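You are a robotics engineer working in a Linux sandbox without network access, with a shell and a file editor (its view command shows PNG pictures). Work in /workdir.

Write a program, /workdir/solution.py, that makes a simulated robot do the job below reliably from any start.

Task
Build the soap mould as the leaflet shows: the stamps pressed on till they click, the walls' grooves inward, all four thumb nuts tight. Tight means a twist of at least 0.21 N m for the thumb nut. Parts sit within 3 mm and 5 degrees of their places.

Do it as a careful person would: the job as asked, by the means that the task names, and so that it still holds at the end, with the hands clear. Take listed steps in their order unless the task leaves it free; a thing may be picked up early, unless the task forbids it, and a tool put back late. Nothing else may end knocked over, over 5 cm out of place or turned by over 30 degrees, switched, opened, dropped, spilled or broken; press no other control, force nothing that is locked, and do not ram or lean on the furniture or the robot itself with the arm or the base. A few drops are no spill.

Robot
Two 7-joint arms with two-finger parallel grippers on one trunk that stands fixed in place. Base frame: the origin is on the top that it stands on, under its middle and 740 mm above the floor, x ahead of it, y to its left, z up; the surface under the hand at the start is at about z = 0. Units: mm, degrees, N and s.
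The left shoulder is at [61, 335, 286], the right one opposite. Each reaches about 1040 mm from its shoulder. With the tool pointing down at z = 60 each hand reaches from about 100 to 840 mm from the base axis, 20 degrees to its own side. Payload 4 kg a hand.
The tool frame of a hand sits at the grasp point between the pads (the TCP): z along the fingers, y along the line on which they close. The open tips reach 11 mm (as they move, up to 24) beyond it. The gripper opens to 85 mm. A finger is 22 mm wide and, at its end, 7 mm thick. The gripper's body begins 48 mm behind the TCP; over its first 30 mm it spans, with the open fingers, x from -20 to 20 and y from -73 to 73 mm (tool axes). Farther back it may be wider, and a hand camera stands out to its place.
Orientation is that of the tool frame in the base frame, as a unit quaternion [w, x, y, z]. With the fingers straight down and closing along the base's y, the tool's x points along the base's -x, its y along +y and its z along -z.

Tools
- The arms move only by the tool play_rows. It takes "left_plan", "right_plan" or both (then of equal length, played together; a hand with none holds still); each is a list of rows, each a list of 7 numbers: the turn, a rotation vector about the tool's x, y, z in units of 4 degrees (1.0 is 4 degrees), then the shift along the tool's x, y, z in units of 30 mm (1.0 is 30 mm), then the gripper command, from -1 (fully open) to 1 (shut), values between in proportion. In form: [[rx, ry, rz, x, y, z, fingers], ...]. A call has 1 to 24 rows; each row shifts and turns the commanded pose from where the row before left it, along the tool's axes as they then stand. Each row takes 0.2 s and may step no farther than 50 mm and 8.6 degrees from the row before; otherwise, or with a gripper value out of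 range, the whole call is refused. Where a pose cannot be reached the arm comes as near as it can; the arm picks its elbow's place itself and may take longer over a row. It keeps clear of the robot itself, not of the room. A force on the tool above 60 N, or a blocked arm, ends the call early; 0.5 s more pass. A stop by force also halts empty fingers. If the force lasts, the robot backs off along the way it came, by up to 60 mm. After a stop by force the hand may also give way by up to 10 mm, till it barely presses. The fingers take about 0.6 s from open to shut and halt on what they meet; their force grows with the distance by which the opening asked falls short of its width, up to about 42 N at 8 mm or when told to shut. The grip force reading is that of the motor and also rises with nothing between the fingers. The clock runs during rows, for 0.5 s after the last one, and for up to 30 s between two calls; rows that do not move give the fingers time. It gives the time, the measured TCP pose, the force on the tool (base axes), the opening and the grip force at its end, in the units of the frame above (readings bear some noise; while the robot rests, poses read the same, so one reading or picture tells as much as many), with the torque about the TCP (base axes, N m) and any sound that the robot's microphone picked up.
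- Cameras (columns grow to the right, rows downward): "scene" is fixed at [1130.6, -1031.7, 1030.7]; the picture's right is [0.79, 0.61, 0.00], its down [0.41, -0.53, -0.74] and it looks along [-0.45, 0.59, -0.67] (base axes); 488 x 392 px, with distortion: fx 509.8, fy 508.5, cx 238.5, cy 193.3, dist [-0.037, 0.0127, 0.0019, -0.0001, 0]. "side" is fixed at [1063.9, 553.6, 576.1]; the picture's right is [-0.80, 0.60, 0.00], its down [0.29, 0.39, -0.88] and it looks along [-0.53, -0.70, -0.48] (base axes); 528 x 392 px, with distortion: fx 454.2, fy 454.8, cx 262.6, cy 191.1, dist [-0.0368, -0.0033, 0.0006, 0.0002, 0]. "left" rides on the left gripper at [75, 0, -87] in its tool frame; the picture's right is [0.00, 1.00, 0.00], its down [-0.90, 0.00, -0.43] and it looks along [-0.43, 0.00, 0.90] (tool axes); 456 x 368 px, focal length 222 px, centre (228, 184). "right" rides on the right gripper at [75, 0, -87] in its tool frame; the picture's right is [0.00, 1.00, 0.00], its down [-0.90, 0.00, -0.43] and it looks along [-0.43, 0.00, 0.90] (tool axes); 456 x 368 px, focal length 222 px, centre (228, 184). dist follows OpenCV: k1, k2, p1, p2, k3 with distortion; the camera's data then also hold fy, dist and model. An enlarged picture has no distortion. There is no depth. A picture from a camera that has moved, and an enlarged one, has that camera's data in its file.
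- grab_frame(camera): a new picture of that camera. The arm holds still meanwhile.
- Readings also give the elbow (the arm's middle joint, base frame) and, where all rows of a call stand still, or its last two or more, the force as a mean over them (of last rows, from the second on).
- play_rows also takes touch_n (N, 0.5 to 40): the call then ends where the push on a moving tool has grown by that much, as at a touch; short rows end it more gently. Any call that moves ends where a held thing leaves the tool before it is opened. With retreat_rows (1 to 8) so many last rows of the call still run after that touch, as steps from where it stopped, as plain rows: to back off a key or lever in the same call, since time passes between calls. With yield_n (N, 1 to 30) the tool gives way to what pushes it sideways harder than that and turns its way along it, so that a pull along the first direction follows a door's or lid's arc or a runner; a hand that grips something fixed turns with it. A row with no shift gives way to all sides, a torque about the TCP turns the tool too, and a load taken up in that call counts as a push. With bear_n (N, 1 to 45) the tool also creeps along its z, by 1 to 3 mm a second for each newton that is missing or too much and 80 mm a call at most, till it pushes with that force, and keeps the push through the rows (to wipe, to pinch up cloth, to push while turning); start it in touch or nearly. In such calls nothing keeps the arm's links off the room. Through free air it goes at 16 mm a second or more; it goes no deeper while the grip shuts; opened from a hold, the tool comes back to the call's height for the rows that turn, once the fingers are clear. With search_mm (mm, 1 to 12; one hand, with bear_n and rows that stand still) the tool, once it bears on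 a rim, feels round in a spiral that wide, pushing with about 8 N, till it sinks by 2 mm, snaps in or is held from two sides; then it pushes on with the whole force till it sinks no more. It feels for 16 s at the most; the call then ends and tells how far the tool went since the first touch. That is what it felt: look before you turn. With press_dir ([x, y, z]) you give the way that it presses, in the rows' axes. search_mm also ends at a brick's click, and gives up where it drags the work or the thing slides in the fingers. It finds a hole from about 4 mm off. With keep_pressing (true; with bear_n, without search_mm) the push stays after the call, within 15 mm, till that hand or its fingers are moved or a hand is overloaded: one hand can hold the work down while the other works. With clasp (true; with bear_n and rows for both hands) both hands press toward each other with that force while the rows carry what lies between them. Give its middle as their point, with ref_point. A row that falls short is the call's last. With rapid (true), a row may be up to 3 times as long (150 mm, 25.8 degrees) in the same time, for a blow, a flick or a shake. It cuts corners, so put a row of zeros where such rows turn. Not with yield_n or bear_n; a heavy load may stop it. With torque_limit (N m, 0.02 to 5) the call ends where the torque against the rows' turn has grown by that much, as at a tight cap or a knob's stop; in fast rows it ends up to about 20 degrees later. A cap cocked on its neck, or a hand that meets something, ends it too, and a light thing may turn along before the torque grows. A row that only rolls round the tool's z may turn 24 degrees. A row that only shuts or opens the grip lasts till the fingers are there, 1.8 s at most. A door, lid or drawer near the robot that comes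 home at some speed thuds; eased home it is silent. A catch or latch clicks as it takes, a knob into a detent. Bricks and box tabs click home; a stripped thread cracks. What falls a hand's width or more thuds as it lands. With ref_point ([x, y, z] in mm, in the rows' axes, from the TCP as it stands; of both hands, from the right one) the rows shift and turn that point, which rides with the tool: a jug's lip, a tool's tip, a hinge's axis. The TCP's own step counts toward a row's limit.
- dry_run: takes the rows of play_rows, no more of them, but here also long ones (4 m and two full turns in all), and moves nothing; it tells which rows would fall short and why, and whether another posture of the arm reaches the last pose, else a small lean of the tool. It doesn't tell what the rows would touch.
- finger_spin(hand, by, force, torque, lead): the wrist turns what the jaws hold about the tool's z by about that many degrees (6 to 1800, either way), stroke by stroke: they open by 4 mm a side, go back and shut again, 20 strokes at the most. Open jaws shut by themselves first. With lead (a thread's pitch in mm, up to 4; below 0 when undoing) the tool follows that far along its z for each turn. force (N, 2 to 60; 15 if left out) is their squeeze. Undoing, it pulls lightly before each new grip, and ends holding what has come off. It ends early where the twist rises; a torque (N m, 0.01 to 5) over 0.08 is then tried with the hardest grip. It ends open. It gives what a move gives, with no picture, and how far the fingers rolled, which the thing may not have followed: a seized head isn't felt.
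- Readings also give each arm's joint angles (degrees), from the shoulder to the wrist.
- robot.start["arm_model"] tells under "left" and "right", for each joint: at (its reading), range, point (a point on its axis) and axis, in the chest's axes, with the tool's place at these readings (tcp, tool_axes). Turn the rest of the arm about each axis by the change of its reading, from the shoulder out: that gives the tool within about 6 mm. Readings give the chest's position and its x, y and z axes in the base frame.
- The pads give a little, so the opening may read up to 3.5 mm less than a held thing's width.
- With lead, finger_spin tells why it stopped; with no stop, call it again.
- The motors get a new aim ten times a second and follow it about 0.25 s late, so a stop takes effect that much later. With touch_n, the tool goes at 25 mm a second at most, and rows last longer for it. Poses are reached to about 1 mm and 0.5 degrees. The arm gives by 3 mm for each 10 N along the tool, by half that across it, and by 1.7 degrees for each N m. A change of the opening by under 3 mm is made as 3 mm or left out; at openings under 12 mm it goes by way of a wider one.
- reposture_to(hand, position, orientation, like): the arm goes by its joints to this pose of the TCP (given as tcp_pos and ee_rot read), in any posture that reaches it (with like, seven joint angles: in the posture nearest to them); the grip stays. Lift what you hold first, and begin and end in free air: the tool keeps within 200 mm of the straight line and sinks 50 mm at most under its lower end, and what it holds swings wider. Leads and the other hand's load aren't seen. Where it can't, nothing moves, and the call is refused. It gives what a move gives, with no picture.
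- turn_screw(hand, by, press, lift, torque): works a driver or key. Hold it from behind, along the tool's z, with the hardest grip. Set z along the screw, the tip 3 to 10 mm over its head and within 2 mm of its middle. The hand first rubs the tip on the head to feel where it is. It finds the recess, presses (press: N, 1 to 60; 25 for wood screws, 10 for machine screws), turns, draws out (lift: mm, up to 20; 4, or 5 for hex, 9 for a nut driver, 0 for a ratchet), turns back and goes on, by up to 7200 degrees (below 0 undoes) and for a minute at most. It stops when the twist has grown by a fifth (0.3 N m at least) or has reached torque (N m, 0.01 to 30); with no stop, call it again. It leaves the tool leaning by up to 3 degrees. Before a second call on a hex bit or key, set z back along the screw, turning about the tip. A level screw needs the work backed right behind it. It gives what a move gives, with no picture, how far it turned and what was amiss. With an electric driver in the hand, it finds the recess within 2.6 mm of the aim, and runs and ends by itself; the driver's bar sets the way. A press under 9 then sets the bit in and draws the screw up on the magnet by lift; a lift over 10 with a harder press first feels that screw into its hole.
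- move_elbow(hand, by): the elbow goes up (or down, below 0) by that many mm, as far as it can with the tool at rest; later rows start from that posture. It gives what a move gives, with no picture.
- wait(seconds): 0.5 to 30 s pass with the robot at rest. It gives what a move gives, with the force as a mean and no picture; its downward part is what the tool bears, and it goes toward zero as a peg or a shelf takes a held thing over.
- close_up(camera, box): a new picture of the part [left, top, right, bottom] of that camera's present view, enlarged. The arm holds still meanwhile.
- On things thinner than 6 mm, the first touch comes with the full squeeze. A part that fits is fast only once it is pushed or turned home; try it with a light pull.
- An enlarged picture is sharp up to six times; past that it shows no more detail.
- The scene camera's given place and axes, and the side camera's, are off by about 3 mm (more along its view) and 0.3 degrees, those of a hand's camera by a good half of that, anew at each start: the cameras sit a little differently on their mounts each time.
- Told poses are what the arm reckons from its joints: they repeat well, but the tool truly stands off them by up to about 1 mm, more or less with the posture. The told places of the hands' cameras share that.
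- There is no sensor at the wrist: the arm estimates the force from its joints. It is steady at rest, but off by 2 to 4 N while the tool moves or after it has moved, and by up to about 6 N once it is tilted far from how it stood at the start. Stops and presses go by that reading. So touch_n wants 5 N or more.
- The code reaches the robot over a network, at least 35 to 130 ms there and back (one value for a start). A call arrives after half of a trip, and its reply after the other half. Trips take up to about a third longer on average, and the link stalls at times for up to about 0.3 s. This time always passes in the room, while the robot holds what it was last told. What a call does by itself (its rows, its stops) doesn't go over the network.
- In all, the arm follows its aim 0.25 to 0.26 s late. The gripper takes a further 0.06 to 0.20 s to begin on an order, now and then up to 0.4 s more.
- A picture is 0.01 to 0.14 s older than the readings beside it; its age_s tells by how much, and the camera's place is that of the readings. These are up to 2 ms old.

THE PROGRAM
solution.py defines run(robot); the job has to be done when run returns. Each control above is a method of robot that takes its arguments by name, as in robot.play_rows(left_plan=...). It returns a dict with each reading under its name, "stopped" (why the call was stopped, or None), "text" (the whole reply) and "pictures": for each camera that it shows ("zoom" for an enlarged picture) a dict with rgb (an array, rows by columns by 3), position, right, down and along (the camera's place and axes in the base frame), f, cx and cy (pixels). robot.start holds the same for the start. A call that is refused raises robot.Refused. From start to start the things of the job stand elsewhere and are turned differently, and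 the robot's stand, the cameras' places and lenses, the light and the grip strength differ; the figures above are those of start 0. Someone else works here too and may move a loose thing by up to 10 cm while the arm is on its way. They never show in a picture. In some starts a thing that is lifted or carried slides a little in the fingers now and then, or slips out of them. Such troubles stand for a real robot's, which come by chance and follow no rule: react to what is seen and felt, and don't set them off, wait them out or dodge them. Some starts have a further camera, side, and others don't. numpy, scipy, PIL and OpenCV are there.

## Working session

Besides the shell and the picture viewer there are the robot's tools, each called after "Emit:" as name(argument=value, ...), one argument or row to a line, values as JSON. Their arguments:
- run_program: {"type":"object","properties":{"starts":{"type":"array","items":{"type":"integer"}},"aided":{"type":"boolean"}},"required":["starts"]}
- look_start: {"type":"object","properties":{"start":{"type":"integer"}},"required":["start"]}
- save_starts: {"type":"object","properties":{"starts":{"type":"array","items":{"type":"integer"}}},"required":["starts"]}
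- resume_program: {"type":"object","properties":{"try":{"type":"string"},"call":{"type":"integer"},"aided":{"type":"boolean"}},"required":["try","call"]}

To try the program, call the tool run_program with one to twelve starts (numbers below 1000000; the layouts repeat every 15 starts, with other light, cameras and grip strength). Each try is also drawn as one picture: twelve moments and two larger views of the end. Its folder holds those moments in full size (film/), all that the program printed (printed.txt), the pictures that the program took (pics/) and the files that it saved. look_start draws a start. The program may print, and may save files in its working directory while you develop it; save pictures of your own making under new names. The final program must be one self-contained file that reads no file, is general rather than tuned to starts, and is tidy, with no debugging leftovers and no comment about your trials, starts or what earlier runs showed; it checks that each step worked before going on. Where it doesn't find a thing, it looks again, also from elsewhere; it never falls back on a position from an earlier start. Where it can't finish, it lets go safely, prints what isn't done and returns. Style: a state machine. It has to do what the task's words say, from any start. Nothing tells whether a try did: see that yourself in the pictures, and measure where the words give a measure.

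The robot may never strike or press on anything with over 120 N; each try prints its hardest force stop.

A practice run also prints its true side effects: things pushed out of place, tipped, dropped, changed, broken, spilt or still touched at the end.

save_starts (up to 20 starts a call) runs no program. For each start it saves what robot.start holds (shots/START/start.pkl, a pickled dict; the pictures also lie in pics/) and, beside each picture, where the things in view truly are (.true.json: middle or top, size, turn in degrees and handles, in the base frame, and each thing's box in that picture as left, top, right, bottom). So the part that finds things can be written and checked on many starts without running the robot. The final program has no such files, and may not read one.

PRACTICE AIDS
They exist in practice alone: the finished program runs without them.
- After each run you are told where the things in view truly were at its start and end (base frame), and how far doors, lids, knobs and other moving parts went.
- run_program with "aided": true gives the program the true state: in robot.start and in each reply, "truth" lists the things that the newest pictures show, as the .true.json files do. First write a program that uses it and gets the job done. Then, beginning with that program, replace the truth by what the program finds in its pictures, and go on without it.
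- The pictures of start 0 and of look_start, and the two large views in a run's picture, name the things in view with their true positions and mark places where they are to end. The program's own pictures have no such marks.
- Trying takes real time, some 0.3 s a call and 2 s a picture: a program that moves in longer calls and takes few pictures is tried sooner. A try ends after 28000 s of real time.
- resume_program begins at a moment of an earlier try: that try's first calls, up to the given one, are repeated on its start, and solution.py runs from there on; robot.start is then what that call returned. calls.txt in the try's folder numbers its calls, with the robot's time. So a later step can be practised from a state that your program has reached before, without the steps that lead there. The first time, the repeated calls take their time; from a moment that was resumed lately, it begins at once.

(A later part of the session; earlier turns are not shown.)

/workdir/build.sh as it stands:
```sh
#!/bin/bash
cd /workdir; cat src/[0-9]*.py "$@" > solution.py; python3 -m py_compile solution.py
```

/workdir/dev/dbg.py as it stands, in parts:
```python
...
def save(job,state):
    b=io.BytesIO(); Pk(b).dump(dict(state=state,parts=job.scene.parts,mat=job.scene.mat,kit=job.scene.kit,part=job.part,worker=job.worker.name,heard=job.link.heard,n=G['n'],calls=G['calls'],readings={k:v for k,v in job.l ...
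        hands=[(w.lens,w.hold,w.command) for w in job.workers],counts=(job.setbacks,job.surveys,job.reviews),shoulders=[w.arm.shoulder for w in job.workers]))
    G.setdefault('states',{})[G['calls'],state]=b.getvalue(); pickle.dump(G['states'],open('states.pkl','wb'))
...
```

```bash
cd /workdir && grep -n "def likeliest_places" -A 28 src/55_finding.py
```

```text
415:def likeliest_places(shape, places, shifts, pictures, others=()):
416-    """The likeliest few of the poses of a shape, each moved by that of the shifts which suits it best."""
417-    scores = np.zeros((len(places), len(shifts)))
418-    for picture in pictures:
419-        coarse = picture.coarse(np.mean(places, 0)[:3, 3], 1 / np.linalg.norm(shifts[1] - shifts[0]))
420-        for place, score in zip(places, scores):
421-            points, tangents = seen_edges(shape, place, picture, others)
422-            ways = edge_ways(points, tangents, place, coarse)
423-            score += coarse.marks(coarse.project(apply(place, points) + shifts[:, None])[0], ways) @ even_weights(ways)
424-    return [shifted(places[index], shifts[scores[index].argmax()]) for index in np.argsort(-scores.max(1))[:5]]
425-
426-
427-def best_fit(shape, guesses, pictures, others, doubt, slack):
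428-    """The edge support and pose of the best of the fits that start from the guesses."""
429-    places = [fit_edges(shape, guess, pictures, others, reach, doubt) for guess in guesses for reach in (1.2, 2.5)]
430-    return max(((edge_support(shape, place, pictures, others, slack)[0], place) for place in places),
431-               key=lambda fit: fit[0])
432-
433-
434-def fit_base(kit, riders, pictures, others):
435-    """Where the base is that was near this pose, with the riders (shapes and their seats) on it: support and pose.
436-
437-    Walls hide most of its edges and resemble the rest, so it is fitted with the riders first, and then alone.
438-    """
439-    mould, doubt = Assembly([(BASE, np.eye(4)), *riders]), np.array([2, 2, 0.2, 0.02, 0.02, 0.5])
440-    support, place = best_fit(mould, [kit], pictures, others, doubt, 0.8)
441-    if support < 0.6:
442-        turns = [kit @ spun(Z * yaw) for yaw in np.arange(-4, 4.1, 0.8)]
443-        guesses = likeliest_places(mould, turns, grid(*[np.arange(-15, 16, 1.5)] * 2, 0), pictures, others)
```

```bash
cd /workdir && ./build.sh && cp solution.py dev/solution_run030.py && rm -rf dev/src_run030 && cp -r src dev/src_run030 && grep -c "" solution.py && df -h /workdir | tail -1
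```

```text
2589
/dev/vda        252G   16G   66G  20% /
```

Emit:
run_program(
  starts=[120,121,122,123,124,125,126,127,128,129,130,131],
)

```text
start 120: the program ran to its end; ended at 2538 s after 1012 calls; force stops 0; side effects: none; picture: runs/030_start120/film.png
truly, at the start (base frame, mm): soap mould base middle [432.0, -137.0, 60.0], turned 81.0 degrees; long mould wall middle [335.0, -512.0, 37.0], turned 6.0 degrees; short mould wall middle [399.0, -367.0, 37.0], turned 171.0 degrees; long mould wall middle [349.0, -408.0, 37.0], turned -7.0 degrees; short mould wall middle [408.0, -312.0, 37.0], turned 171.0 degrees; long divider middle [460.0, 30.0, 35.0], turned 171.0 degrees; cross divider middle [466.0, 70.0, 35.0], turned 171.0 degrees; clamp bar middle [479.0, 159.0, 30.0], turned 171.0 degrees; cross divider middle [472.0, 109.0, 35.0], turned 171.0 degrees; clamp bar middle [489.0, 222.0, 30.0], turned 171.0 degrees; lavender soap stamp middle [502.0, -554.0, 13.0], turned 168.0 degrees; mint soap stamp middle [665.0, -99.0, 15.0], turned -166.0 degrees; honey soap stamp middle [641.0, -267.0, 15.0], turned -93.0 degrees; honey soap stamp middle [591.0, 52.0, 20.0], turned 46.0 degrees; mint soap stamp middle [632.0, -333.0, 14.0], turned -111.0 degrees; lavender soap stamp middle [573.0, -543.0, 20.0], turned 53.0 degrees
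truly, at the end (base frame, mm): soap mould base middle [434.0, -136.0, 60.0], turned 81.0 degrees; long mould wall middle [349.0, -122.0, 54.0], turned -99.0 degrees; short mould wall middle [448.0, -48.0, 55.0], turned 171.0 degrees; long mould wall middle [520.0, -149.0, 54.0], turned 81.0 degrees; short mould wall middle [421.0, -222.0, 55.0], turned -9.0 degrees; long divider middle [435.0, -135.0, 53.0], turned -99.0 degrees; cross divider middle [439.0, -107.0, 53.0], turned 171.0 degrees; clamp bar middle [418.0, -242.0, 83.0], turned 171.0 degrees; cross divider middle [430.0, -163.0, 53.0], turned 171.0 degrees; clamp bar middle [451.0, -29.0, 83.0], turned 171.0 degrees; lavender soap stamp middle [464.0, -197.0, 38.0], turned 136.0 degrees; mint soap stamp middle [396.0, -130.0, 38.0], turned -39.0 degrees; honey soap stamp middle [387.0, -185.0, 38.0], turned -83.0 degrees; honey soap stamp middle [482.0, -87.0, 38.0], turned 144.0 degrees; mint soap stamp middle [473.0, -142.0, 38.0], turned -11.0 degrees; lavender soap stamp middle [405.0, -75.0, 38.0], turned 9.0 degrees
Setback: the honey stamp is not clearly seen in the fingers.
The mould is built.

start 121: the program ran to its end; ended at 2198 s after 886 calls; force stops 0; side effects: none; picture: runs/030_start121/film.png
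truly, at the start (base frame, mm): soap mould base middle [492.0, 32.0, 60.0], turned 100.0 degrees; long mould wall middle [610.0, -402.0, 11.0], turned -171.0 degrees; short mould wall middle [556.0, -250.0, 37.0], turned -172.0 degrees; long mould wall middle [637.0, -286.0, 37.0], turned 12.0 degrees; short mould wall middle [525.0, -141.0, 37.0], turned -170.0 degrees; long divider middle [465.0, 200.0, 35.0], turned -170.0 degrees; cross divider middle [458.0, 239.0, 35.0], turned -170.0 degrees; clamp bar middle [442.0, 328.0, 30.0], turned -170.0 degrees; cross divider middle [451.0, 279.0, 35.0], turned -170.0 degrees; clamp bar middle [431.0, 391.0, 30.0], turned -170.0 degrees; lavender soap stamp middle [649.0, -140.0, 20.0], turned 104.0 degrees; mint soap stamp middle [707.0, -133.0, 20.0], turned 100.0 degrees; honey soap stamp middle [639.0, -2.0, 20.0], turned 100.0 degrees; honey soap stamp middle [715.0, 9.0, 20.0], turned -168.0 degrees; mint soap stamp middle [714.0, -73.0, 20.0], turned -19.0 degrees; lavender soap stamp middle [696.0, -212.0, 20.0], turned 17.0 degrees
truly, at the end (base frame, mm): soap mould base middle [494.0, 34.0, 60.0], turned 100.0 degrees; long mould wall middle [409.0, 19.0, 54.0], turned -80.0 degrees; short mould wall middle [509.0, -53.0, 55.0], turned 10.0 degrees; long mould wall middle [579.0, 49.0, 54.0], turned 100.0 degrees; short mould wall middle [478.0, 121.0, 55.0], turned -170.0 degrees; long divider middle [494.0, 34.0, 53.0], turned 100.0 degrees; cross divider middle [490.0, 61.0, 53.0], turned 10.0 degrees; clamp bar middle [476.0, 141.0, 83.0], turned 10.0 degrees; cross divider middle [499.0, 7.0, 53.0], turned 10.0 degrees; clamp bar middle [512.0, -72.0, 83.0], turned -170.0 degrees; lavender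 soap stamp middle [542.0, -15.0, 38.0], turned 169.0 degrees; mint soap stamp middle [532.0, 41.0, 38.0], turned 168.0 degrees; honey soap stamp middle [522.0, 96.0, 38.0], turned 120.0 degrees; honey soap stamp middle [465.0, -28.0, 38.0], turned 151.0 degrees; mint soap stamp middle [455.0, 27.0, 38.0], turned -87.0 degrees; lavender soap stamp middle [446.0, 82.0, 38.0], turned -30.0 degrees
The mould is built.

start 122: the program ran to its end; ended at 2290 s after 965 calls; force stops 0; side effects: none; picture: runs/030_start122/film.png
truly, at the start (base frame, mm): soap mould base middle [485.0, 6.0, 60.0], turned 89.0 degrees; long mould wall middle [499.0, -404.0, 33.0], turned -20.0 degrees; short mould wall middle [484.0, -226.0, 37.0], turned 179.0 degrees; long mould wall middle [506.0, -293.0, 37.0], turned -2.0 degrees; short mould wall middle [485.0, -170.0, 37.0], turned 179.0 degrees; long divider middle [489.0, 176.0, 35.0], turned 179.0 degrees; cross divider middle [490.0, 216.0, 35.0], turned 179.0 degrees; clamp bar middle [491.0, 306.0, 30.0], turned 179.0 degrees; cross divider middle [490.0, 256.0, 35.0], turned 179.0 degrees; clamp bar middle [491.0, 370.0, 30.0], turned 179.0 degrees; lavender soap stamp middle [632.0, -120.0, 20.0], turned 56.0 degrees; mint soap stamp middle [689.0, -305.0, 20.0], turned -176.0 degrees; honey soap stamp middle [696.0, -85.0, 20.0], turned 170.0 degrees; honey soap stamp middle [667.0, -1.0, 20.0], turned 89.0 degrees; mint soap stamp middle [677.0, -244.0, 20.0], turned -162.0 degrees; lavender soap stamp middle [614.0, -178.0, 20.0], turned -157.0 degrees
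truly, at the end (base frame, mm): soap mould base middle [486.0, 7.0, 60.0], turned 89.0 degrees; long mould wall middle [573.0, 6.0, 54.0], turned 89.0 degrees; short mould wall middle [488.0, 94.0, 55.0], turned 180.0 degrees; long mould wall middle [400.0, 7.0, 54.0], turned -91.0 degrees; short mould wall middle [486.0, -81.0, 55.0], turned -1.0 degrees; long divider middle [486.0, 7.0, 53.0], turned 89.0 degrees; cross divider middle [487.0, 35.0, 53.0], turned 179.0 degrees; clamp bar middle [488.0, 115.0, 83.0], turned 179.0 degrees; cross divider middle [486.0, -21.0, 53.0], turned 180.0 degrees; clamp bar middle [485.0, -101.0, 83.0], turned 179.0 degrees; lavender soap stamp middle [525.0, -49.0, 38.0], turned 127.0 degrees; mint soap stamp middle [525.0, 7.0, 38.0], turned 106.0 degrees; honey soap stamp middle [526.0, 63.0, 38.0], turned -79.0 degrees; honey soap stamp middle [447.0, -48.0, 38.0], turned -157.0 degrees; mint soap stamp middle [447.0, 8.0, 38.0], turned -10.0 degrees; lavender soap stamp middle [448.0, 64.0, 38.0], turned 145.0 degrees
Setback: the thumb nut left the fingers.
The mould is built.

start 123: the program ran to its end; ended at 2489 s after 1000 calls; force stops 0; side effects: none; picture: runs/030_start123/film.png
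truly, at the start (base frame, mm): soap mould base middle [483.0, -17.0, 60.0], turned 96.0 degrees; long mould wall middle [475.0, -425.0, 34.0], turned -20.0 degrees; short mould wall middle [509.0, -248.0, 37.0], turned -174.0 degrees; long mould wall middle [423.0, -293.0, 37.0], turned -171.0 degrees; short mould wall middle [503.0, -192.0, 37.0], turned -174.0 degrees; long divider middle [467.0, 152.0, 35.0], turned -174.0 degrees; cross divider middle [463.0, 192.0, 35.0], turned -174.0 degrees; clamp bar middle [454.0, 281.0, 30.0], turned -174.0 degrees; cross divider middle [459.0, 232.0, 35.0], turned -174.0 degrees; clamp bar middle [447.0, 345.0, 30.0], turned -174.0 degrees; lavender soap stamp middle [724.0, -334.0, 20.0], turned 9.0 degrees; mint soap stamp middle [612.0, 96.0, 20.0], turned 29.0 degrees; honey soap stamp middle [674.0, 48.0, 20.0], turned 83.0 degrees; honey soap stamp middle [661.0, -51.0, 20.0], turned -93.0 degrees; mint soap stamp middle [645.0, -156.0, 20.0], turned 16.0 degrees; lavender soap stamp middle [605.0, -302.0, 20.0], turned 119.0 degrees
truly, at the end (base frame, mm): soap mould base middle [484.0, -17.0, 60.0], turned 96.0 degrees; long mould wall middle [570.0, -8.0, 54.0], turned 96.0 degrees; short mould wall middle [493.0, -105.0, 55.0], turned 6.0 degrees; long mould wall middle [397.0, -26.0, 54.0], turned -84.0 degrees; short mould wall middle [473.0, 70.0, 55.0], turned -174.0 degrees; long divider middle [484.0, -17.0, 53.0], turned -84.0 degrees; cross divider middle [486.0, -45.0, 53.0], turned -174.0 degrees; clamp bar middle [472.0, 90.0, 83.0], turned -173.0 degrees; cross divider middle [481.0, 11.0, 53.0], turned -174.0 degrees; clamp bar middle [495.0, -124.0, 83.0], turned -174.0 degrees; lavender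 soap stamp middle [528.0, -69.0, 38.0], turned 32.0 degrees; mint soap stamp middle [445.0, -21.0, 38.0], turned -28.0 degrees; honey soap stamp middle [451.0, -77.0, 38.0], turned -50.0 degrees; honey soap stamp middle [516.0, 43.0, 38.0], turned -172.0 degrees; mint soap stamp middle [522.0, -13.0, 38.0], turned 96.0 degrees; lavender soap stamp middle [439.0, 34.0, 38.0], turned 153.0 degrees
Setback: the honey stamp is not where it was.
Setback: the long wall left the fingers.
The mould is built.

start 124: the program ran to its end; ended at 2340 s after 949 calls; force stops 0; side effects: none; picture: runs/030_start124/film.png
truly, at the start (base frame, mm): soap mould base middle [481.0, -49.0, 60.0], turned 104.0 degrees; long mould wall middle [615.0, -402.0, 37.0], turned 12.0 degrees; short mould wall middle [537.0, -274.0, 37.0], turned -166.0 degrees; long mould wall middle [567.0, -332.0, 37.0], turned -166.0 degrees; short mould wall middle [524.0, -219.0, 37.0], turned -166.0 degrees; long divider middle [443.0, 117.0, 35.0], turned -166.0 degrees; cross divider middle [433.0, 156.0, 35.0], turned -166.0 degrees; clamp bar middle [412.0, 243.0, 30.0], turned -166.0 degrees; cross divider middle [424.0, 195.0, 35.0], turned -166.0 degrees; clamp bar middle [397.0, 305.0, 30.0], turned -166.0 degrees; lavender soap stamp middle [676.0, -163.0, 20.0], turned -76.0 degrees; mint soap stamp middle [742.0, -170.0, 15.0], turned 104.0 degrees; honey soap stamp middle [645.0, -94.0, 20.0], turned -82.0 degrees; honey soap stamp middle [656.0, 8.0, 20.0], turned 100.0 degrees; mint soap stamp middle [699.0, -203.0, 20.0], turned -161.0 degrees; lavender soap stamp middle [720.0, -264.0, 20.0], turned 104.0 degrees
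truly, at the end (base frame, mm): soap mould base middle [483.0, -48.0, 60.0], turned 103.0 degrees; long mould wall middle [567.0, -28.0, 54.0], turned 103.0 degrees; short mould wall middle [504.0, -134.0, 55.0], turned 13.0 degrees; long mould wall middle [400.0, -68.0, 54.0], turned -77.0 degrees; short mould wall middle [463.0, 38.0, 55.0], turned -166.0 degrees; long divider middle [483.0, -49.0, 53.0], turned -77.0 degrees; cross divider middle [489.0, -75.0, 53.0], turned -167.0 degrees; clamp bar middle [509.0, -153.0, 83.0], turned 13.0 degrees; cross divider middle [477.0, -21.0, 53.0], turned 13.0 degrees; clamp bar middle [458.0, 58.0, 83.0], turned 13.0 degrees; lavender soap stamp middle [534.0, -93.0, 38.0], turned -35.0 degrees; mint soap stamp middle [521.0, -39.0, 38.0], turned -166.0 degrees; honey soap stamp middle [458.0, -111.0, 38.0], turned 47.0 degrees; honey soap stamp middle [508.0, 16.0, 38.0], turned 133.0 degrees; mint soap stamp middle [445.0, -57.0, 38.0], turned -155.0 degrees; lavender soap stamp middle [432.0, -3.0, 38.0], turned -159.0 degrees
Setback: the clamp bar left the fingers.
The mould is built.

start 125: the program ran to its end; ended at 2398 s after 1003 calls; force stops 0; side effects: none; picture: runs/030_start125/film.png
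truly, at the start (base frame, mm): soap mould base middle [469.0, 17.0, 60.0], turned 85.0 degrees; long mould wall middle [377.0, -363.0, 37.0], turned 8.0 degrees; short mould wall middle [398.0, -233.0, 37.0], turned 177.0 degrees; long mould wall middle [458.0, -279.0, 37.0], turned 175.0 degrees; short mould wall middle [454.0, -159.0, 37.0], turned 175.0 degrees; long divider middle [487.0, 186.0, 35.0], turned 175.0 degrees; cross divider middle [491.0, 226.0, 35.0], turned 175.0 degrees; clamp bar middle [500.0, 315.0, 30.0], turned 175.0 degrees; cross divider middle [495.0, 265.0, 35.0], turned 175.0 degrees; clamp bar middle [506.0, 379.0, 30.0], turned 175.0 degrees; lavender soap stamp middle [629.0, -402.0, 13.0], turned -61.0 degrees; mint soap stamp middle [625.0, -171.0, 20.0], turned -173.0 degrees; honey soap stamp middle [700.0, 79.0, 15.0], turned -128.0 degrees; honey soap stamp middle [719.0, 220.0, 13.0], turned -46.0 degrees; mint soap stamp middle [681.0, -282.0, 6.0], turned -20.0 degrees; lavender soap stamp middle [681.0, -138.0, 14.0], turned -132.0 degrees
truly, at the end (base frame, mm): soap mould base middle [470.0, 17.0, 60.0], turned 84.0 degrees; long mould wall middle [384.0, 25.0, 54.0], turned -95.0 degrees; short mould wall middle [478.0, 104.0, 55.0], turned 175.0 degrees; long mould wall middle [555.0, 8.0, 54.0], turned 84.0 degrees; short mould wall middle [461.0, -71.0, 55.0], turned -5.0 degrees; long divider middle [470.0, 16.0, 53.0], turned 84.0 degrees; cross divider middle [473.0, 45.0, 53.0], turned 174.0 degrees; clamp bar middle [480.0, 124.0, 83.0], turned 175.0 degrees; cross divider middle [467.0, -11.0, 53.0], turned 174.0 degrees; clamp bar middle [459.0, -91.0, 83.0], turned 174.0 degrees; lavender soap stamp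 middle [436.0, 76.0, 38.0], turned 90.0 degrees; mint soap stamp middle [509.0, 13.0, 38.0], turned 81.0 degrees; honey soap stamp middle [514.0, 69.0, 38.0], turned -66.0 degrees; honey soap stamp middle [426.0, -35.0, 38.0], turned -150.0 degrees; mint soap stamp middle [431.0, 21.0, 38.0], turned 56.0 degrees; lavender soap stamp middle [503.0, -43.0, 38.0], turned -126.0 degrees
Setback: the thumb nut is not where it was.
Setback: the thumb nut left the fingers.
The mould is built.

start 126: the program ran to its end; ended at 2567 s after 1056 calls; force stops 0; side effects: none; picture: runs/030_start126/film.png
truly, at the start (base frame, mm): soap mould base middle [483.0, -39.0, 60.0], turned 105.0 degrees; long mould wall middle [570.0, -400.0, 37.0], turned -171.0 degrees; short mould wall middle [544.0, -263.0, 37.0], turned -165.0 degrees; long mould wall middle [575.0, -320.0, 37.0], turned -165.0 degrees; short mould wall middle [530.0, -209.0, 37.0], turned -165.0 degrees; long divider middle [442.0, 126.0, 35.0], turned -165.0 degrees; cross divider middle [431.0, 165.0, 35.0], turned -165.0 degrees; clamp bar middle [409.0, 252.0, 30.0], turned -165.0 degrees; cross divider middle [421.0, 203.0, 35.0], turned -165.0 degrees; clamp bar middle [392.0, 314.0, 30.0], turned -165.0 degrees; lavender soap stamp middle [772.0, -358.0, 20.0], turned -9.0 degrees; mint soap stamp middle [722.0, -170.0, 20.0], turned -17.0 degrees; honey soap stamp middle [721.0, -61.0, 15.0], turned 94.0 degrees; honey soap stamp middle [641.0, 251.0, 14.0], turned 172.0 degrees; mint soap stamp middle [658.0, -146.0, 20.0], turned 132.0 degrees; lavender soap stamp middle [773.0, -229.0, 6.0], turned -173.0 degrees
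truly, at the end (base frame, mm): soap mould base middle [485.0, -39.0, 60.0], turned 105.0 degrees; long mould wall middle [568.0, -17.0, 54.0], turned 105.0 degrees; short mould wall middle [461.0, 46.0, 55.0], turned -165.0 degrees; long mould wall middle [401.0, -62.0, 54.0], turned -75.0 degrees; short mould wall middle [507.0, -124.0, 55.0], turned 15.0 degrees; long divider middle [484.0, -39.0, 53.0], turned -75.0 degrees; cross divider middle [477.0, -12.0, 53.0], turned 15.0 degrees; clamp bar middle [457.0, 65.0, 83.0], turned 15.0 degrees; cross divider middle [492.0, -67.0, 53.0], turned 15.0 degrees; clamp bar middle [512.0, -143.0, 83.0], turned 15.0 degrees; lavender soap stamp middle [537.0, -83.0, 38.0], turned -35.0 degrees; mint soap stamp middle [522.0, -29.0, 38.0], turned -123.0 degrees; honey soap stamp middle [508.0, 25.0, 38.0], turned 105.0 degrees; honey soap stamp middle [461.0, -103.0, 38.0], turned 75.0 degrees; mint soap stamp middle [447.0, -49.0, 38.0], turned -122.0 degrees; lavender soap stamp middle [433.0, 5.0, 38.0], turned -118.0 degrees
Setback: the honey stamp left the fingers.
Setback: the cross divider left the fingers.
The mould is built.

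start 127: the program ran to its end; ended at 2624 s after 1059 calls; force stops 0; side effects: none; picture: runs/030_start127/film.png
truly, at the start (base frame, mm): soap mould base middle [448.0, -34.0, 60.0], turned 78.0 degrees; long mould wall middle [393.0, -436.0, 35.0], turned -157.0 degrees; short mould wall middle [402.0, -262.0, 37.0], turned 168.0 degrees; long mould wall middle [404.0, -327.0, 37.0], turned 168.0 degrees; short mould wall middle [414.0, -207.0, 37.0], turned 168.0 degrees; long divider middle [484.0, 132.0, 35.0], turned 168.0 degrees; cross divider middle [492.0, 171.0, 35.0], turned 168.0 degrees; clamp bar middle [510.0, 259.0, 30.0], turned 168.0 degrees; cross divider middle [500.0, 210.0, 35.0], turned 168.0 degrees; clamp bar middle [523.0, 322.0, 30.0], turned 168.0 degrees; lavender soap stamp middle [601.0, -396.0, 15.0], turned -163.0 degrees; mint soap stamp middle [599.0, -185.0, 20.0], turned -43.0 degrees; honey soap stamp middle [602.0, 113.0, 20.0], turned -19.0 degrees; honey soap stamp middle [617.0, -130.0, 20.0], turned -110.0 degrees; mint soap stamp middle [649.0, -215.0, 6.0], turned -103.0 degrees; lavender soap stamp middle [676.0, -39.0, 14.0], turned 43.0 degrees
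truly, at the end (base frame, mm): soap mould base middle [448.0, -33.0, 60.0], turned 78.0 degrees; long mould wall middle [363.0, -15.0, 54.0], turned -102.0 degrees; short mould wall middle [429.0, -119.0, 55.0], turned -12.0 degrees; long mould wall middle [533.0, -51.0, 54.0], turned 78.0 degrees; short mould wall middle [466.0, 53.0, 55.0], turned 168.0 degrees; long divider middle [448.0, -33.0, 53.0], turned 78.0 degrees; cross divider middle [443.0, -61.0, 53.0], turned 168.0 degrees; clamp bar middle [471.0, 73.0, 83.0], turned 168.0 degrees; cross divider middle [454.0, -6.0, 53.0], turned 169.0 degrees; clamp bar middle [426.0, -139.0, 83.0], turned 168.0 degrees; lavender soap stamp middle [421.0, 30.0, 38.0], turned -37.0 degrees; mint soap stamp middle [410.0, -25.0, 38.0], turned 78.0 degrees; honey soap stamp middle [498.0, 14.0, 38.0], turned -40.0 degrees; honey soap stamp middle [399.0, -80.0, 38.0], turned 173.0 degrees; mint soap stamp middle [486.0, -41.0, 38.0], turned -41.0 degrees; lavender soap stamp middle [475.0, -96.0, 38.0], turned 19.0 degrees
Setback: the short wall keeps slipping.
The mould is built.

start 128: the program ran to its end; ended at 2515 s after 1037 calls; force stops 0; side effects: none; picture: runs/030_start128/film.png
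truly, at the start (base frame, mm): soap mould base middle [369.0, -7.0, 60.0], turned 135.0 degrees; long mould wall middle [674.0, -291.0, 20.0], turned 65.0 degrees; short mould wall middle [533.0, -170.0, 37.0], turned -135.0 degrees; long mould wall middle [589.0, -205.0, 37.0], turned -135.0 degrees; short mould wall middle [543.0, -110.0, 37.0], turned -135.0 degrees; long divider middle [250.0, 115.0, 35.0], turned -135.0 degrees; cross divider middle [222.0, 143.0, 35.0], turned -135.0 degrees; clamp bar middle [159.0, 207.0, 30.0], turned -135.0 degrees; cross divider middle [194.0, 172.0, 35.0], turned -135.0 degrees; clamp bar middle [114.0, 253.0, 30.0], turned -135.0 degrees; lavender soap stamp middle [730.0, -113.0, 20.0], turned 135.0 degrees; mint soap stamp middle [627.0, 9.0, 20.0], turned -89.0 degrees; honey soap stamp middle [630.0, -86.0, 20.0], turned 53.0 degrees; honey soap stamp middle [282.0, 245.0, 20.0], turned 171.0 degrees; mint soap stamp middle [591.0, 71.0, 20.0], turned -80.0 degrees; lavender soap stamp middle [743.0, -59.0, 13.0], turned -172.0 degrees
truly, at the end (base frame, mm): soap mould base middle [371.0, -6.0, 60.0], turned 135.0 degrees; long mould wall middle [432.0, 54.0, 54.0], turned 135.0 degrees; short mould wall middle [434.0, -68.0, 55.0], turned 45.0 degrees; long mould wall middle [310.0, -67.0, 54.0], turned -45.0 degrees; short mould wall middle [309.0, 56.0, 55.0], turned -136.0 degrees; long divider middle [371.0, -6.0, 53.0], turned -45.0 degrees; cross divider middle [351.0, 14.0, 53.0], turned -135.0 degrees; clamp bar middle [295.0, 71.0, 83.0], turned 45.0 degrees; cross divider middle [391.0, -26.0, 53.0], turned -135.0 degrees; clamp bar middle [447.0, -83.0, 83.0], turned 45.0 degrees; lavender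 soap stamp middle [438.0, -19.0, 38.0], turned 3.0 degrees; mint soap stamp middle [343.0, -34.0, 38.0], turned -60.0 degrees; honey soap stamp middle [382.0, -73.0, 38.0], turned 147.0 degrees; honey soap stamp middle [359.0, 61.0, 38.0], turned -142.0 degrees; mint soap stamp middle [398.0, 21.0, 38.0], turned -171.0 degrees; lavender soap stamp middle [303.0, 6.0, 38.0], turned -62.0 degrees
Setback: the long wall left the fingers.
Setback: the cross divider left the fingers.
The mould is built.

start 129: the program ran to its end; ended at 2372 s after 981 calls; force stops 0; side effects: none; picture: runs/030_start129/film.png
truly, at the start (base frame, mm): soap mould base middle [413.0, -35.0, 60.0], turned 140.0 degrees; long mould wall middle [700.0, -250.0, 37.0], turned -130.0 degrees; short mould wall middle [594.0, -181.0, 37.0], turned -130.0 degrees; long mould wall middle [609.0, -269.0, 37.0], turned 41.0 degrees; short mould wall middle [807.0, -223.0, 6.0], turned -130.0 degrees; long divider middle [284.0, 75.0, 35.0], turned -130.0 degrees; cross divider middle [253.0, 100.0, 35.0], turned -130.0 degrees; clamp bar middle [183.0, 157.0, 30.0], turned -130.0 degrees; cross divider middle [222.0, 125.0, 35.0], turned -130.0 degrees; clamp bar middle [134.0, 198.0, 30.0], turned -130.0 degrees; lavender soap stamp middle [817.0, -77.0, 14.0], turned 176.0 degrees; mint soap stamp middle [599.0, 50.0, 20.0], turned -122.0 degrees; honey soap stamp middle [563.0, 171.0, 6.0], turned -164.0 degrees; honey soap stamp middle [394.0, 272.0, 15.0], turned -42.0 degrees; mint soap stamp middle [667.0, -91.0, 20.0], turned 123.0 degrees; lavender soap stamp middle [708.0, -22.0, 20.0], turned -125.0 degrees
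truly, at the end (base frame, mm): soap mould base middle [416.0, -36.0, 60.0], turned 141.0 degrees; long mould wall middle [362.0, -104.0, 54.0], turned -39.0 degrees; short mould wall middle [348.0, 19.0, 55.0], turned -129.0 degrees; long mould wall middle [471.0, 31.0, 54.0], turned 141.0 degrees; short mould wall middle [484.0, -93.0, 55.0], turned 51.0 degrees; long divider middle [416.0, -38.0, 53.0], turned -39.0 degrees; cross divider middle [438.0, -55.0, 53.0], turned -129.0 degrees; clamp bar middle [332.0, 31.0, 83.0], turned -129.0 degrees; cross divider middle [394.0, -20.0, 53.0], turned -129.0 degrees; clamp bar middle [501.0, -104.0, 83.0], turned 51.0 degrees; lavender soap stamp middle [348.0, -31.0, 38.0], turned 6.0 degrees; mint soap stamp middle [391.0, -67.0, 38.0], turned -166.0 degrees; honey soap stamp middle [397.0, 29.0, 38.0], turned -30.0 degrees; honey soap stamp middle [435.0, -102.0, 38.0], turned -150.0 degrees; mint soap stamp middle [441.0, -6.0, 38.0], turned 86.0 degrees; lavender soap stamp middle [484.0, -42.0, 38.0], turned -121.0 degrees
The mould is built.

start 130: the program ran to its end; ended at 2294 s after 908 calls; force stops 0; side effects: none; picture: runs/030_start130/film.png
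truly, at the start (base frame, mm): soap mould base middle [432.0, -39.0, 60.0], turned 76.0 degrees; long mould wall middle [331.0, -469.0, 11.0], turned 160.0 degrees; short mould wall middle [379.0, -264.0, 37.0], turned 166.0 degrees; long mould wall middle [378.0, -330.0, 37.0], turned 166.0 degrees; short mould wall middle [392.0, -210.0, 37.0], turned 166.0 degrees; long divider middle [475.0, 126.0, 35.0], turned 166.0 degrees; cross divider middle [485.0, 165.0, 35.0], turned 166.0 degrees; clamp bar middle [506.0, 252.0, 30.0], turned 166.0 degrees; cross divider middle [494.0, 204.0, 35.0], turned 166.0 degrees; clamp bar middle [521.0, 314.0, 30.0], turned 166.0 degrees; lavender soap stamp middle [621.0, -225.0, 14.0], turned 91.0 degrees; mint soap stamp middle [603.0, -288.0, 14.0], turned -93.0 degrees; honey soap stamp middle [541.0, -285.0, 20.0], turned 38.0 degrees; honey soap stamp middle [625.0, -73.0, 20.0], turned 33.0 degrees; mint soap stamp middle [586.0, -351.0, 15.0], turned 42.0 degrees; lavender soap stamp middle [582.0, -158.0, 20.0], turned 34.0 degrees
truly, at the end (base frame, mm): soap mould base middle [433.0, -36.0, 60.0], turned 76.0 degrees; long mould wall middle [517.0, -56.0, 54.0], turned 76.0 degrees; short mould wall middle [454.0, 50.0, 55.0], turned 166.0 degrees; long mould wall middle [349.0, -15.0, 54.0], turned -104.0 degrees; short mould wall middle [411.0, -121.0, 55.0], turned -14.0 degrees; long divider middle [433.0, -35.0, 53.0], turned 76.0 degrees; cross divider middle [425.0, -62.0, 53.0], turned 166.0 degrees; clamp bar middle [459.0, 69.0, 83.0], turned 166.0 degrees; cross divider middle [440.0, -9.0, 53.0], turned 166.0 degrees; clamp bar middle [408.0, -141.0, 83.0], turned 166.0 degrees; lavender soap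 stamp middle [409.0, 27.0, 38.0], turned -146.0 degrees; mint soap stamp middle [396.0, -27.0, 38.0], turned 46.0 degrees; honey soap stamp middle [485.0, 9.0, 38.0], turned -154.0 degrees; honey soap stamp middle [382.0, -81.0, 38.0], turned 15.0 degrees; mint soap stamp middle [471.0, -46.0, 38.0], turned 165.0 degrees; lavender soap stamp middle [458.0, -100.0, 38.0], turned 98.0 degrees
The mould is built.

start 131: the program ran to its end; ended at 2401 s after 979 calls; force stops 0; side effects: none; picture: runs/030_start131/film.png
truly, at the start (base frame, mm): soap mould base middle [456.0, -16.0, 60.0], turned 105.0 degrees; long mould wall middle [493.0, -401.0, 37.0], turned 21.0 degrees; short mould wall middle [517.0, -240.0, 37.0], turned -165.0 degrees; long mould wall middle [547.0, -298.0, 37.0], turned -165.0 degrees; short mould wall middle [503.0, -186.0, 37.0], turned -165.0 degrees; long divider middle [415.0, 149.0, 35.0], turned -165.0 degrees; cross divider middle [405.0, 187.0, 35.0], turned -165.0 degrees; clamp bar middle [382.0, 274.0, 30.0], turned -165.0 degrees; cross divider middle [394.0, 226.0, 35.0], turned -165.0 degrees; clamp bar middle [365.0, 336.0, 30.0], turned -165.0 degrees; lavender soap stamp middle [771.0, -348.0, 14.0], turned 130.0 degrees; mint soap stamp middle [723.0, -289.0, 20.0], turned 33.0 degrees; honey soap stamp middle [675.0, 95.0, 6.0], turned -116.0 degrees; honey soap stamp middle [681.0, 41.0, 6.0], turned -92.0 degrees; mint soap stamp middle [671.0, -38.0, 20.0], turned -124.0 degrees; lavender soap stamp middle [623.0, -79.0, 20.0], turned 141.0 degrees
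truly, at the end (base frame, mm): soap mould base middle [458.0, -17.0, 60.0], turned 105.0 degrees; long mould wall middle [542.0, 5.0, 54.0], turned 105.0 degrees; short mould wall middle [480.0, -102.0, 55.0], turned 14.0 degrees; long mould wall middle [374.0, -39.0, 54.0], turned -75.0 degrees; short mould wall middle [436.0, 68.0, 55.0], turned -165.0 degrees; long divider middle [458.0, -17.0, 53.0], turned -75.0 degrees; cross divider middle [465.0, -44.0, 53.0], turned -165.0 degrees; clamp bar middle [431.0, 88.0, 83.0], turned 14.0 degrees; cross divider middle [451.0, 10.0, 53.0], turned 15.0 degrees; clamp bar middle [486.0, -121.0, 83.0], turned -165.0 degrees; lavender soap stamp middle [509.0, -61.0, 38.0], turned 93.0 degrees; mint soap stamp middle [495.0, -7.0, 38.0], turned 150.0 degrees; honey soap stamp middle [481.0, 47.0, 38.0], turned -31.0 degrees; honey soap stamp middle [434.0, -80.0, 38.0], turned -164.0 degrees; mint soap stamp middle [420.0, -26.0, 38.0], turned 33.0 degrees; lavender soap stamp middle [406.0, 28.0, 38.0], turned 161.0 degrees
Setback: the thumb nut left the fingers.
The mould is built.
```

```bash
cd /workdir; cat dev/offs.py; timeout 100 python3 -u dev/offs.py 030; ls runs/030_start120 runs/030_start120/film
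```

```text
import glob,re,collections,sys,numpy as np
S={'long wall':(86.5,0),'short wall':(0,88),'long divider':(0,0),'cross divider':(0,28),'clamp bar':(0,108),'thumb nut':(89,108)}
D=collections.defaultdict(list)
for f in glob.glob(f'/workdir/runs/{sys.argv[1]}_start*/log.txt'):
    k=None
    for l in open(f):
        m=re.match(r'\[.*\] confirm (.*) (left|right)',l)
        if m: k=m.group(1)
        m=re.search(r'confirm d.* support ([\d.]+)\S* \[(.*?)\] tilt (\d+)',l)
        if m:
            p=np.array(m.group(2).split(),float)[:2]; D[k].append(p-np.sign(p)*S[k])
for k,v in D.items():
    v=np.array(v); n=np.sort(np.linalg.norm(v,axis=1)); print(k,len(v),'mean',v.mean(0).round(2),'sd',v.std(0).round(2),'worst',n[-6:].round(1))
runs/030_start120:
calls.txt
film
film.png
pics
printed.txt
solution.py

runs/030_start120/film:
00_0s.png
01_53s.png
02_110s.png
03_214s.png
04_335s.png
05_522s.png
06_813s.png
07_1003s.png
08_1241s.png
09_1581s.png
10_2045s.png
11_2538s.png
```

```bash
cd /workdir && python3 - <<'E'
from PIL import Image
im=Image.open('runs/030_start120/film.png'); print(im.size)
E
tail -5 runs/030_start120/calls.txt; grep -c finger_spin runs/030_start1*/calls.txt; grep finger_spin runs/030_start120/calls.txt | head -20
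```

```text
(1280, 1000)
1008 2529.5 s play_rows
1009 2531.4 s play_rows
1010 2532.2 s play_rows
1011 2534.0 s play_rows
1012 2537.9 s play_rows
runs/030_start120/calls.txt:16
runs/030_start121/calls.txt:16
runs/030_start122/calls.txt:16
runs/030_start123/calls.txt:16
runs/030_start124/calls.txt:16
runs/030_start125/calls.txt:16
runs/030_start126/calls.txt:16
runs/030_start127/calls.txt:16
runs/030_start128/calls.txt:16
runs/030_start129/calls.txt:16
runs/030_start130/calls.txt:16
runs/030_start131/calls.txt:16
747 1377.0 s finger_spin
748 1436.7 s finger_spin
749 1500.2 s finger_spin
814 1687.6 s finger_spin
815 1747.2 s finger_spin
816 1800.7 s finger_spin
860 1931.8 s finger_spin
861 1991.4 s finger_spin
862 2044.9 s finger_spin
927 2233.8 s finger_spin
928 2293.3 s finger_spin
929 2356.8 s finger_spin
947 2392.8 s finger_spin
962 2422.9 s finger_spin
977 2458.2 s finger_spin
997 2515.2 s finger_spin
```

View /workdir/runs/030_start127/film.png

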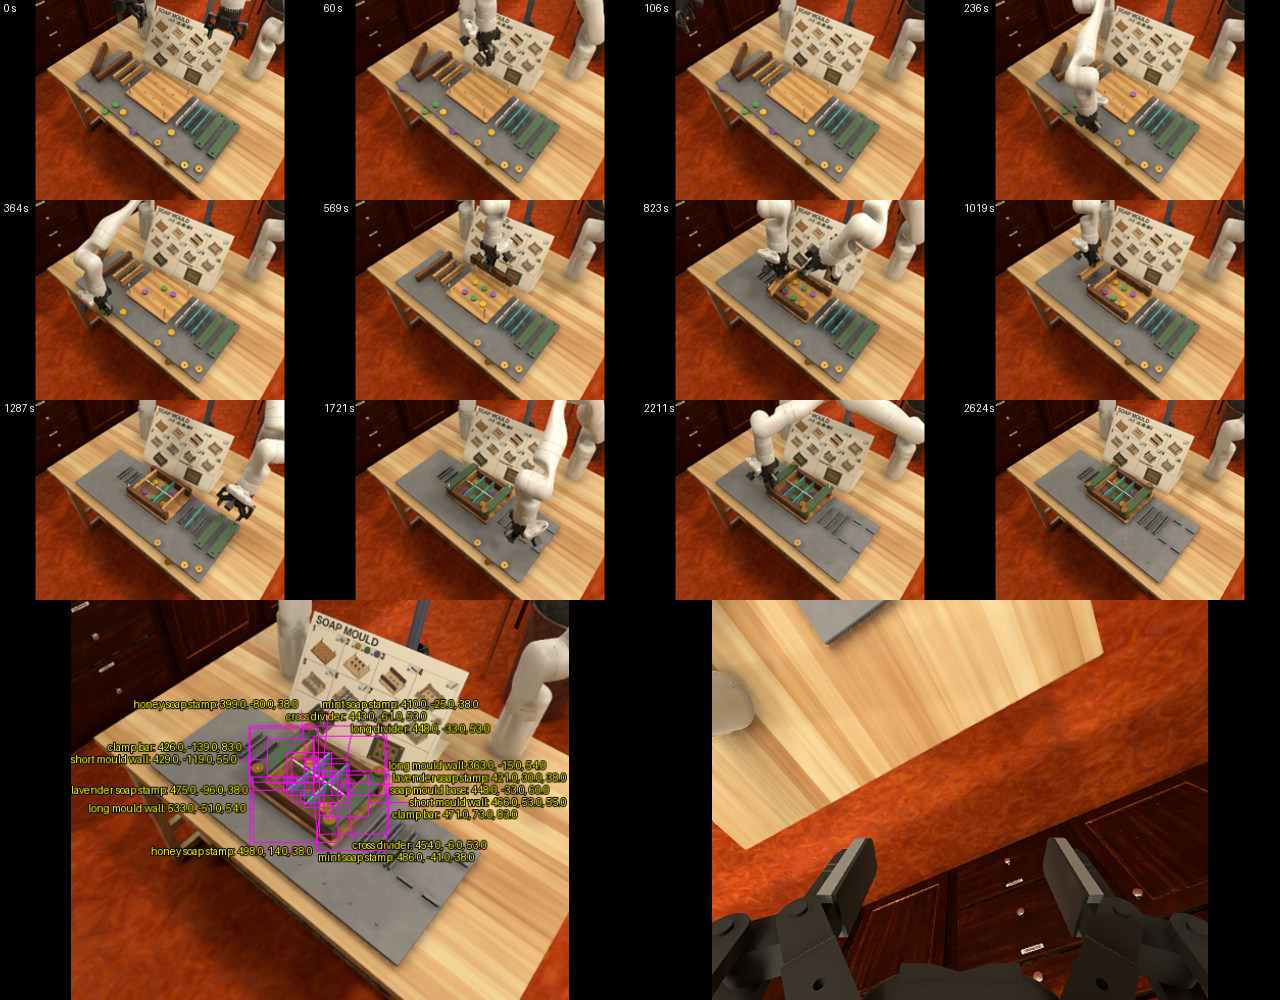

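```bash
cd /workdir && ls runs/030_start120/pics | tail -8; fs=""; for s in $(seq 120 131); do f=$(ls runs/030_start$s/pics/*.png | sort -t/ -k4 -V | tail -1); fs="$fs $f"; done; echo $fs; python3 - $fs <<'E'
import sys
from PIL import Image, ImageDraw
ims=[Image.open(f).convert('RGB') for f in sys.argv[1:]]
print([i.size for i in ims])
W,H=450,380
M=Image.new('RGB',(4*W,3*H))
for k,im in enumerate(ims):
    s=min(W/im.width,H/im.height); im=im.resize((int(im.width*s),int(im.height*s)),Image.LANCZOS)
    M.paste(im,((k%4)*W,(k//4)*H)); ImageDraw.Draw(M).text(((k%4)*W+4,(k//4)*H+4),str(120+k),fill=(255,255,0))
M.save('v/end030.png')
E
```

```text
979_zoom.json
979_zoom.png
982_zoom.json
982_zoom.png
984_zoom.json
984_zoom.png
990_zoom.json
990_zoom.png
runs/030_start120/pics/1073_zoom.png runs/030_start121/pics/942_zoom.png runs/030_start122/pics/1024_zoom.png runs/030_start123/pics/1059_zoom.png runs/030_start124/pics/1007_zoom.png runs/030_start125/pics/1061_zoom.png runs/030_start126/pics/1117_zoom.png runs/030_start127/pics/1122_zoom.png runs/030_start128/pics/1095_zoom.png runs/030_start129/pics/1038_zoom.png runs/030_start130/pics/967_zoom.png runs/030_start131/pics/1037_zoom.png
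[(456, 368), (456, 368), (456, 368), (456, 368), (456, 368), (456, 368), (456, 368), (456, 368), (456, 368), (456, 368), (456, 368), (456, 368)]
```

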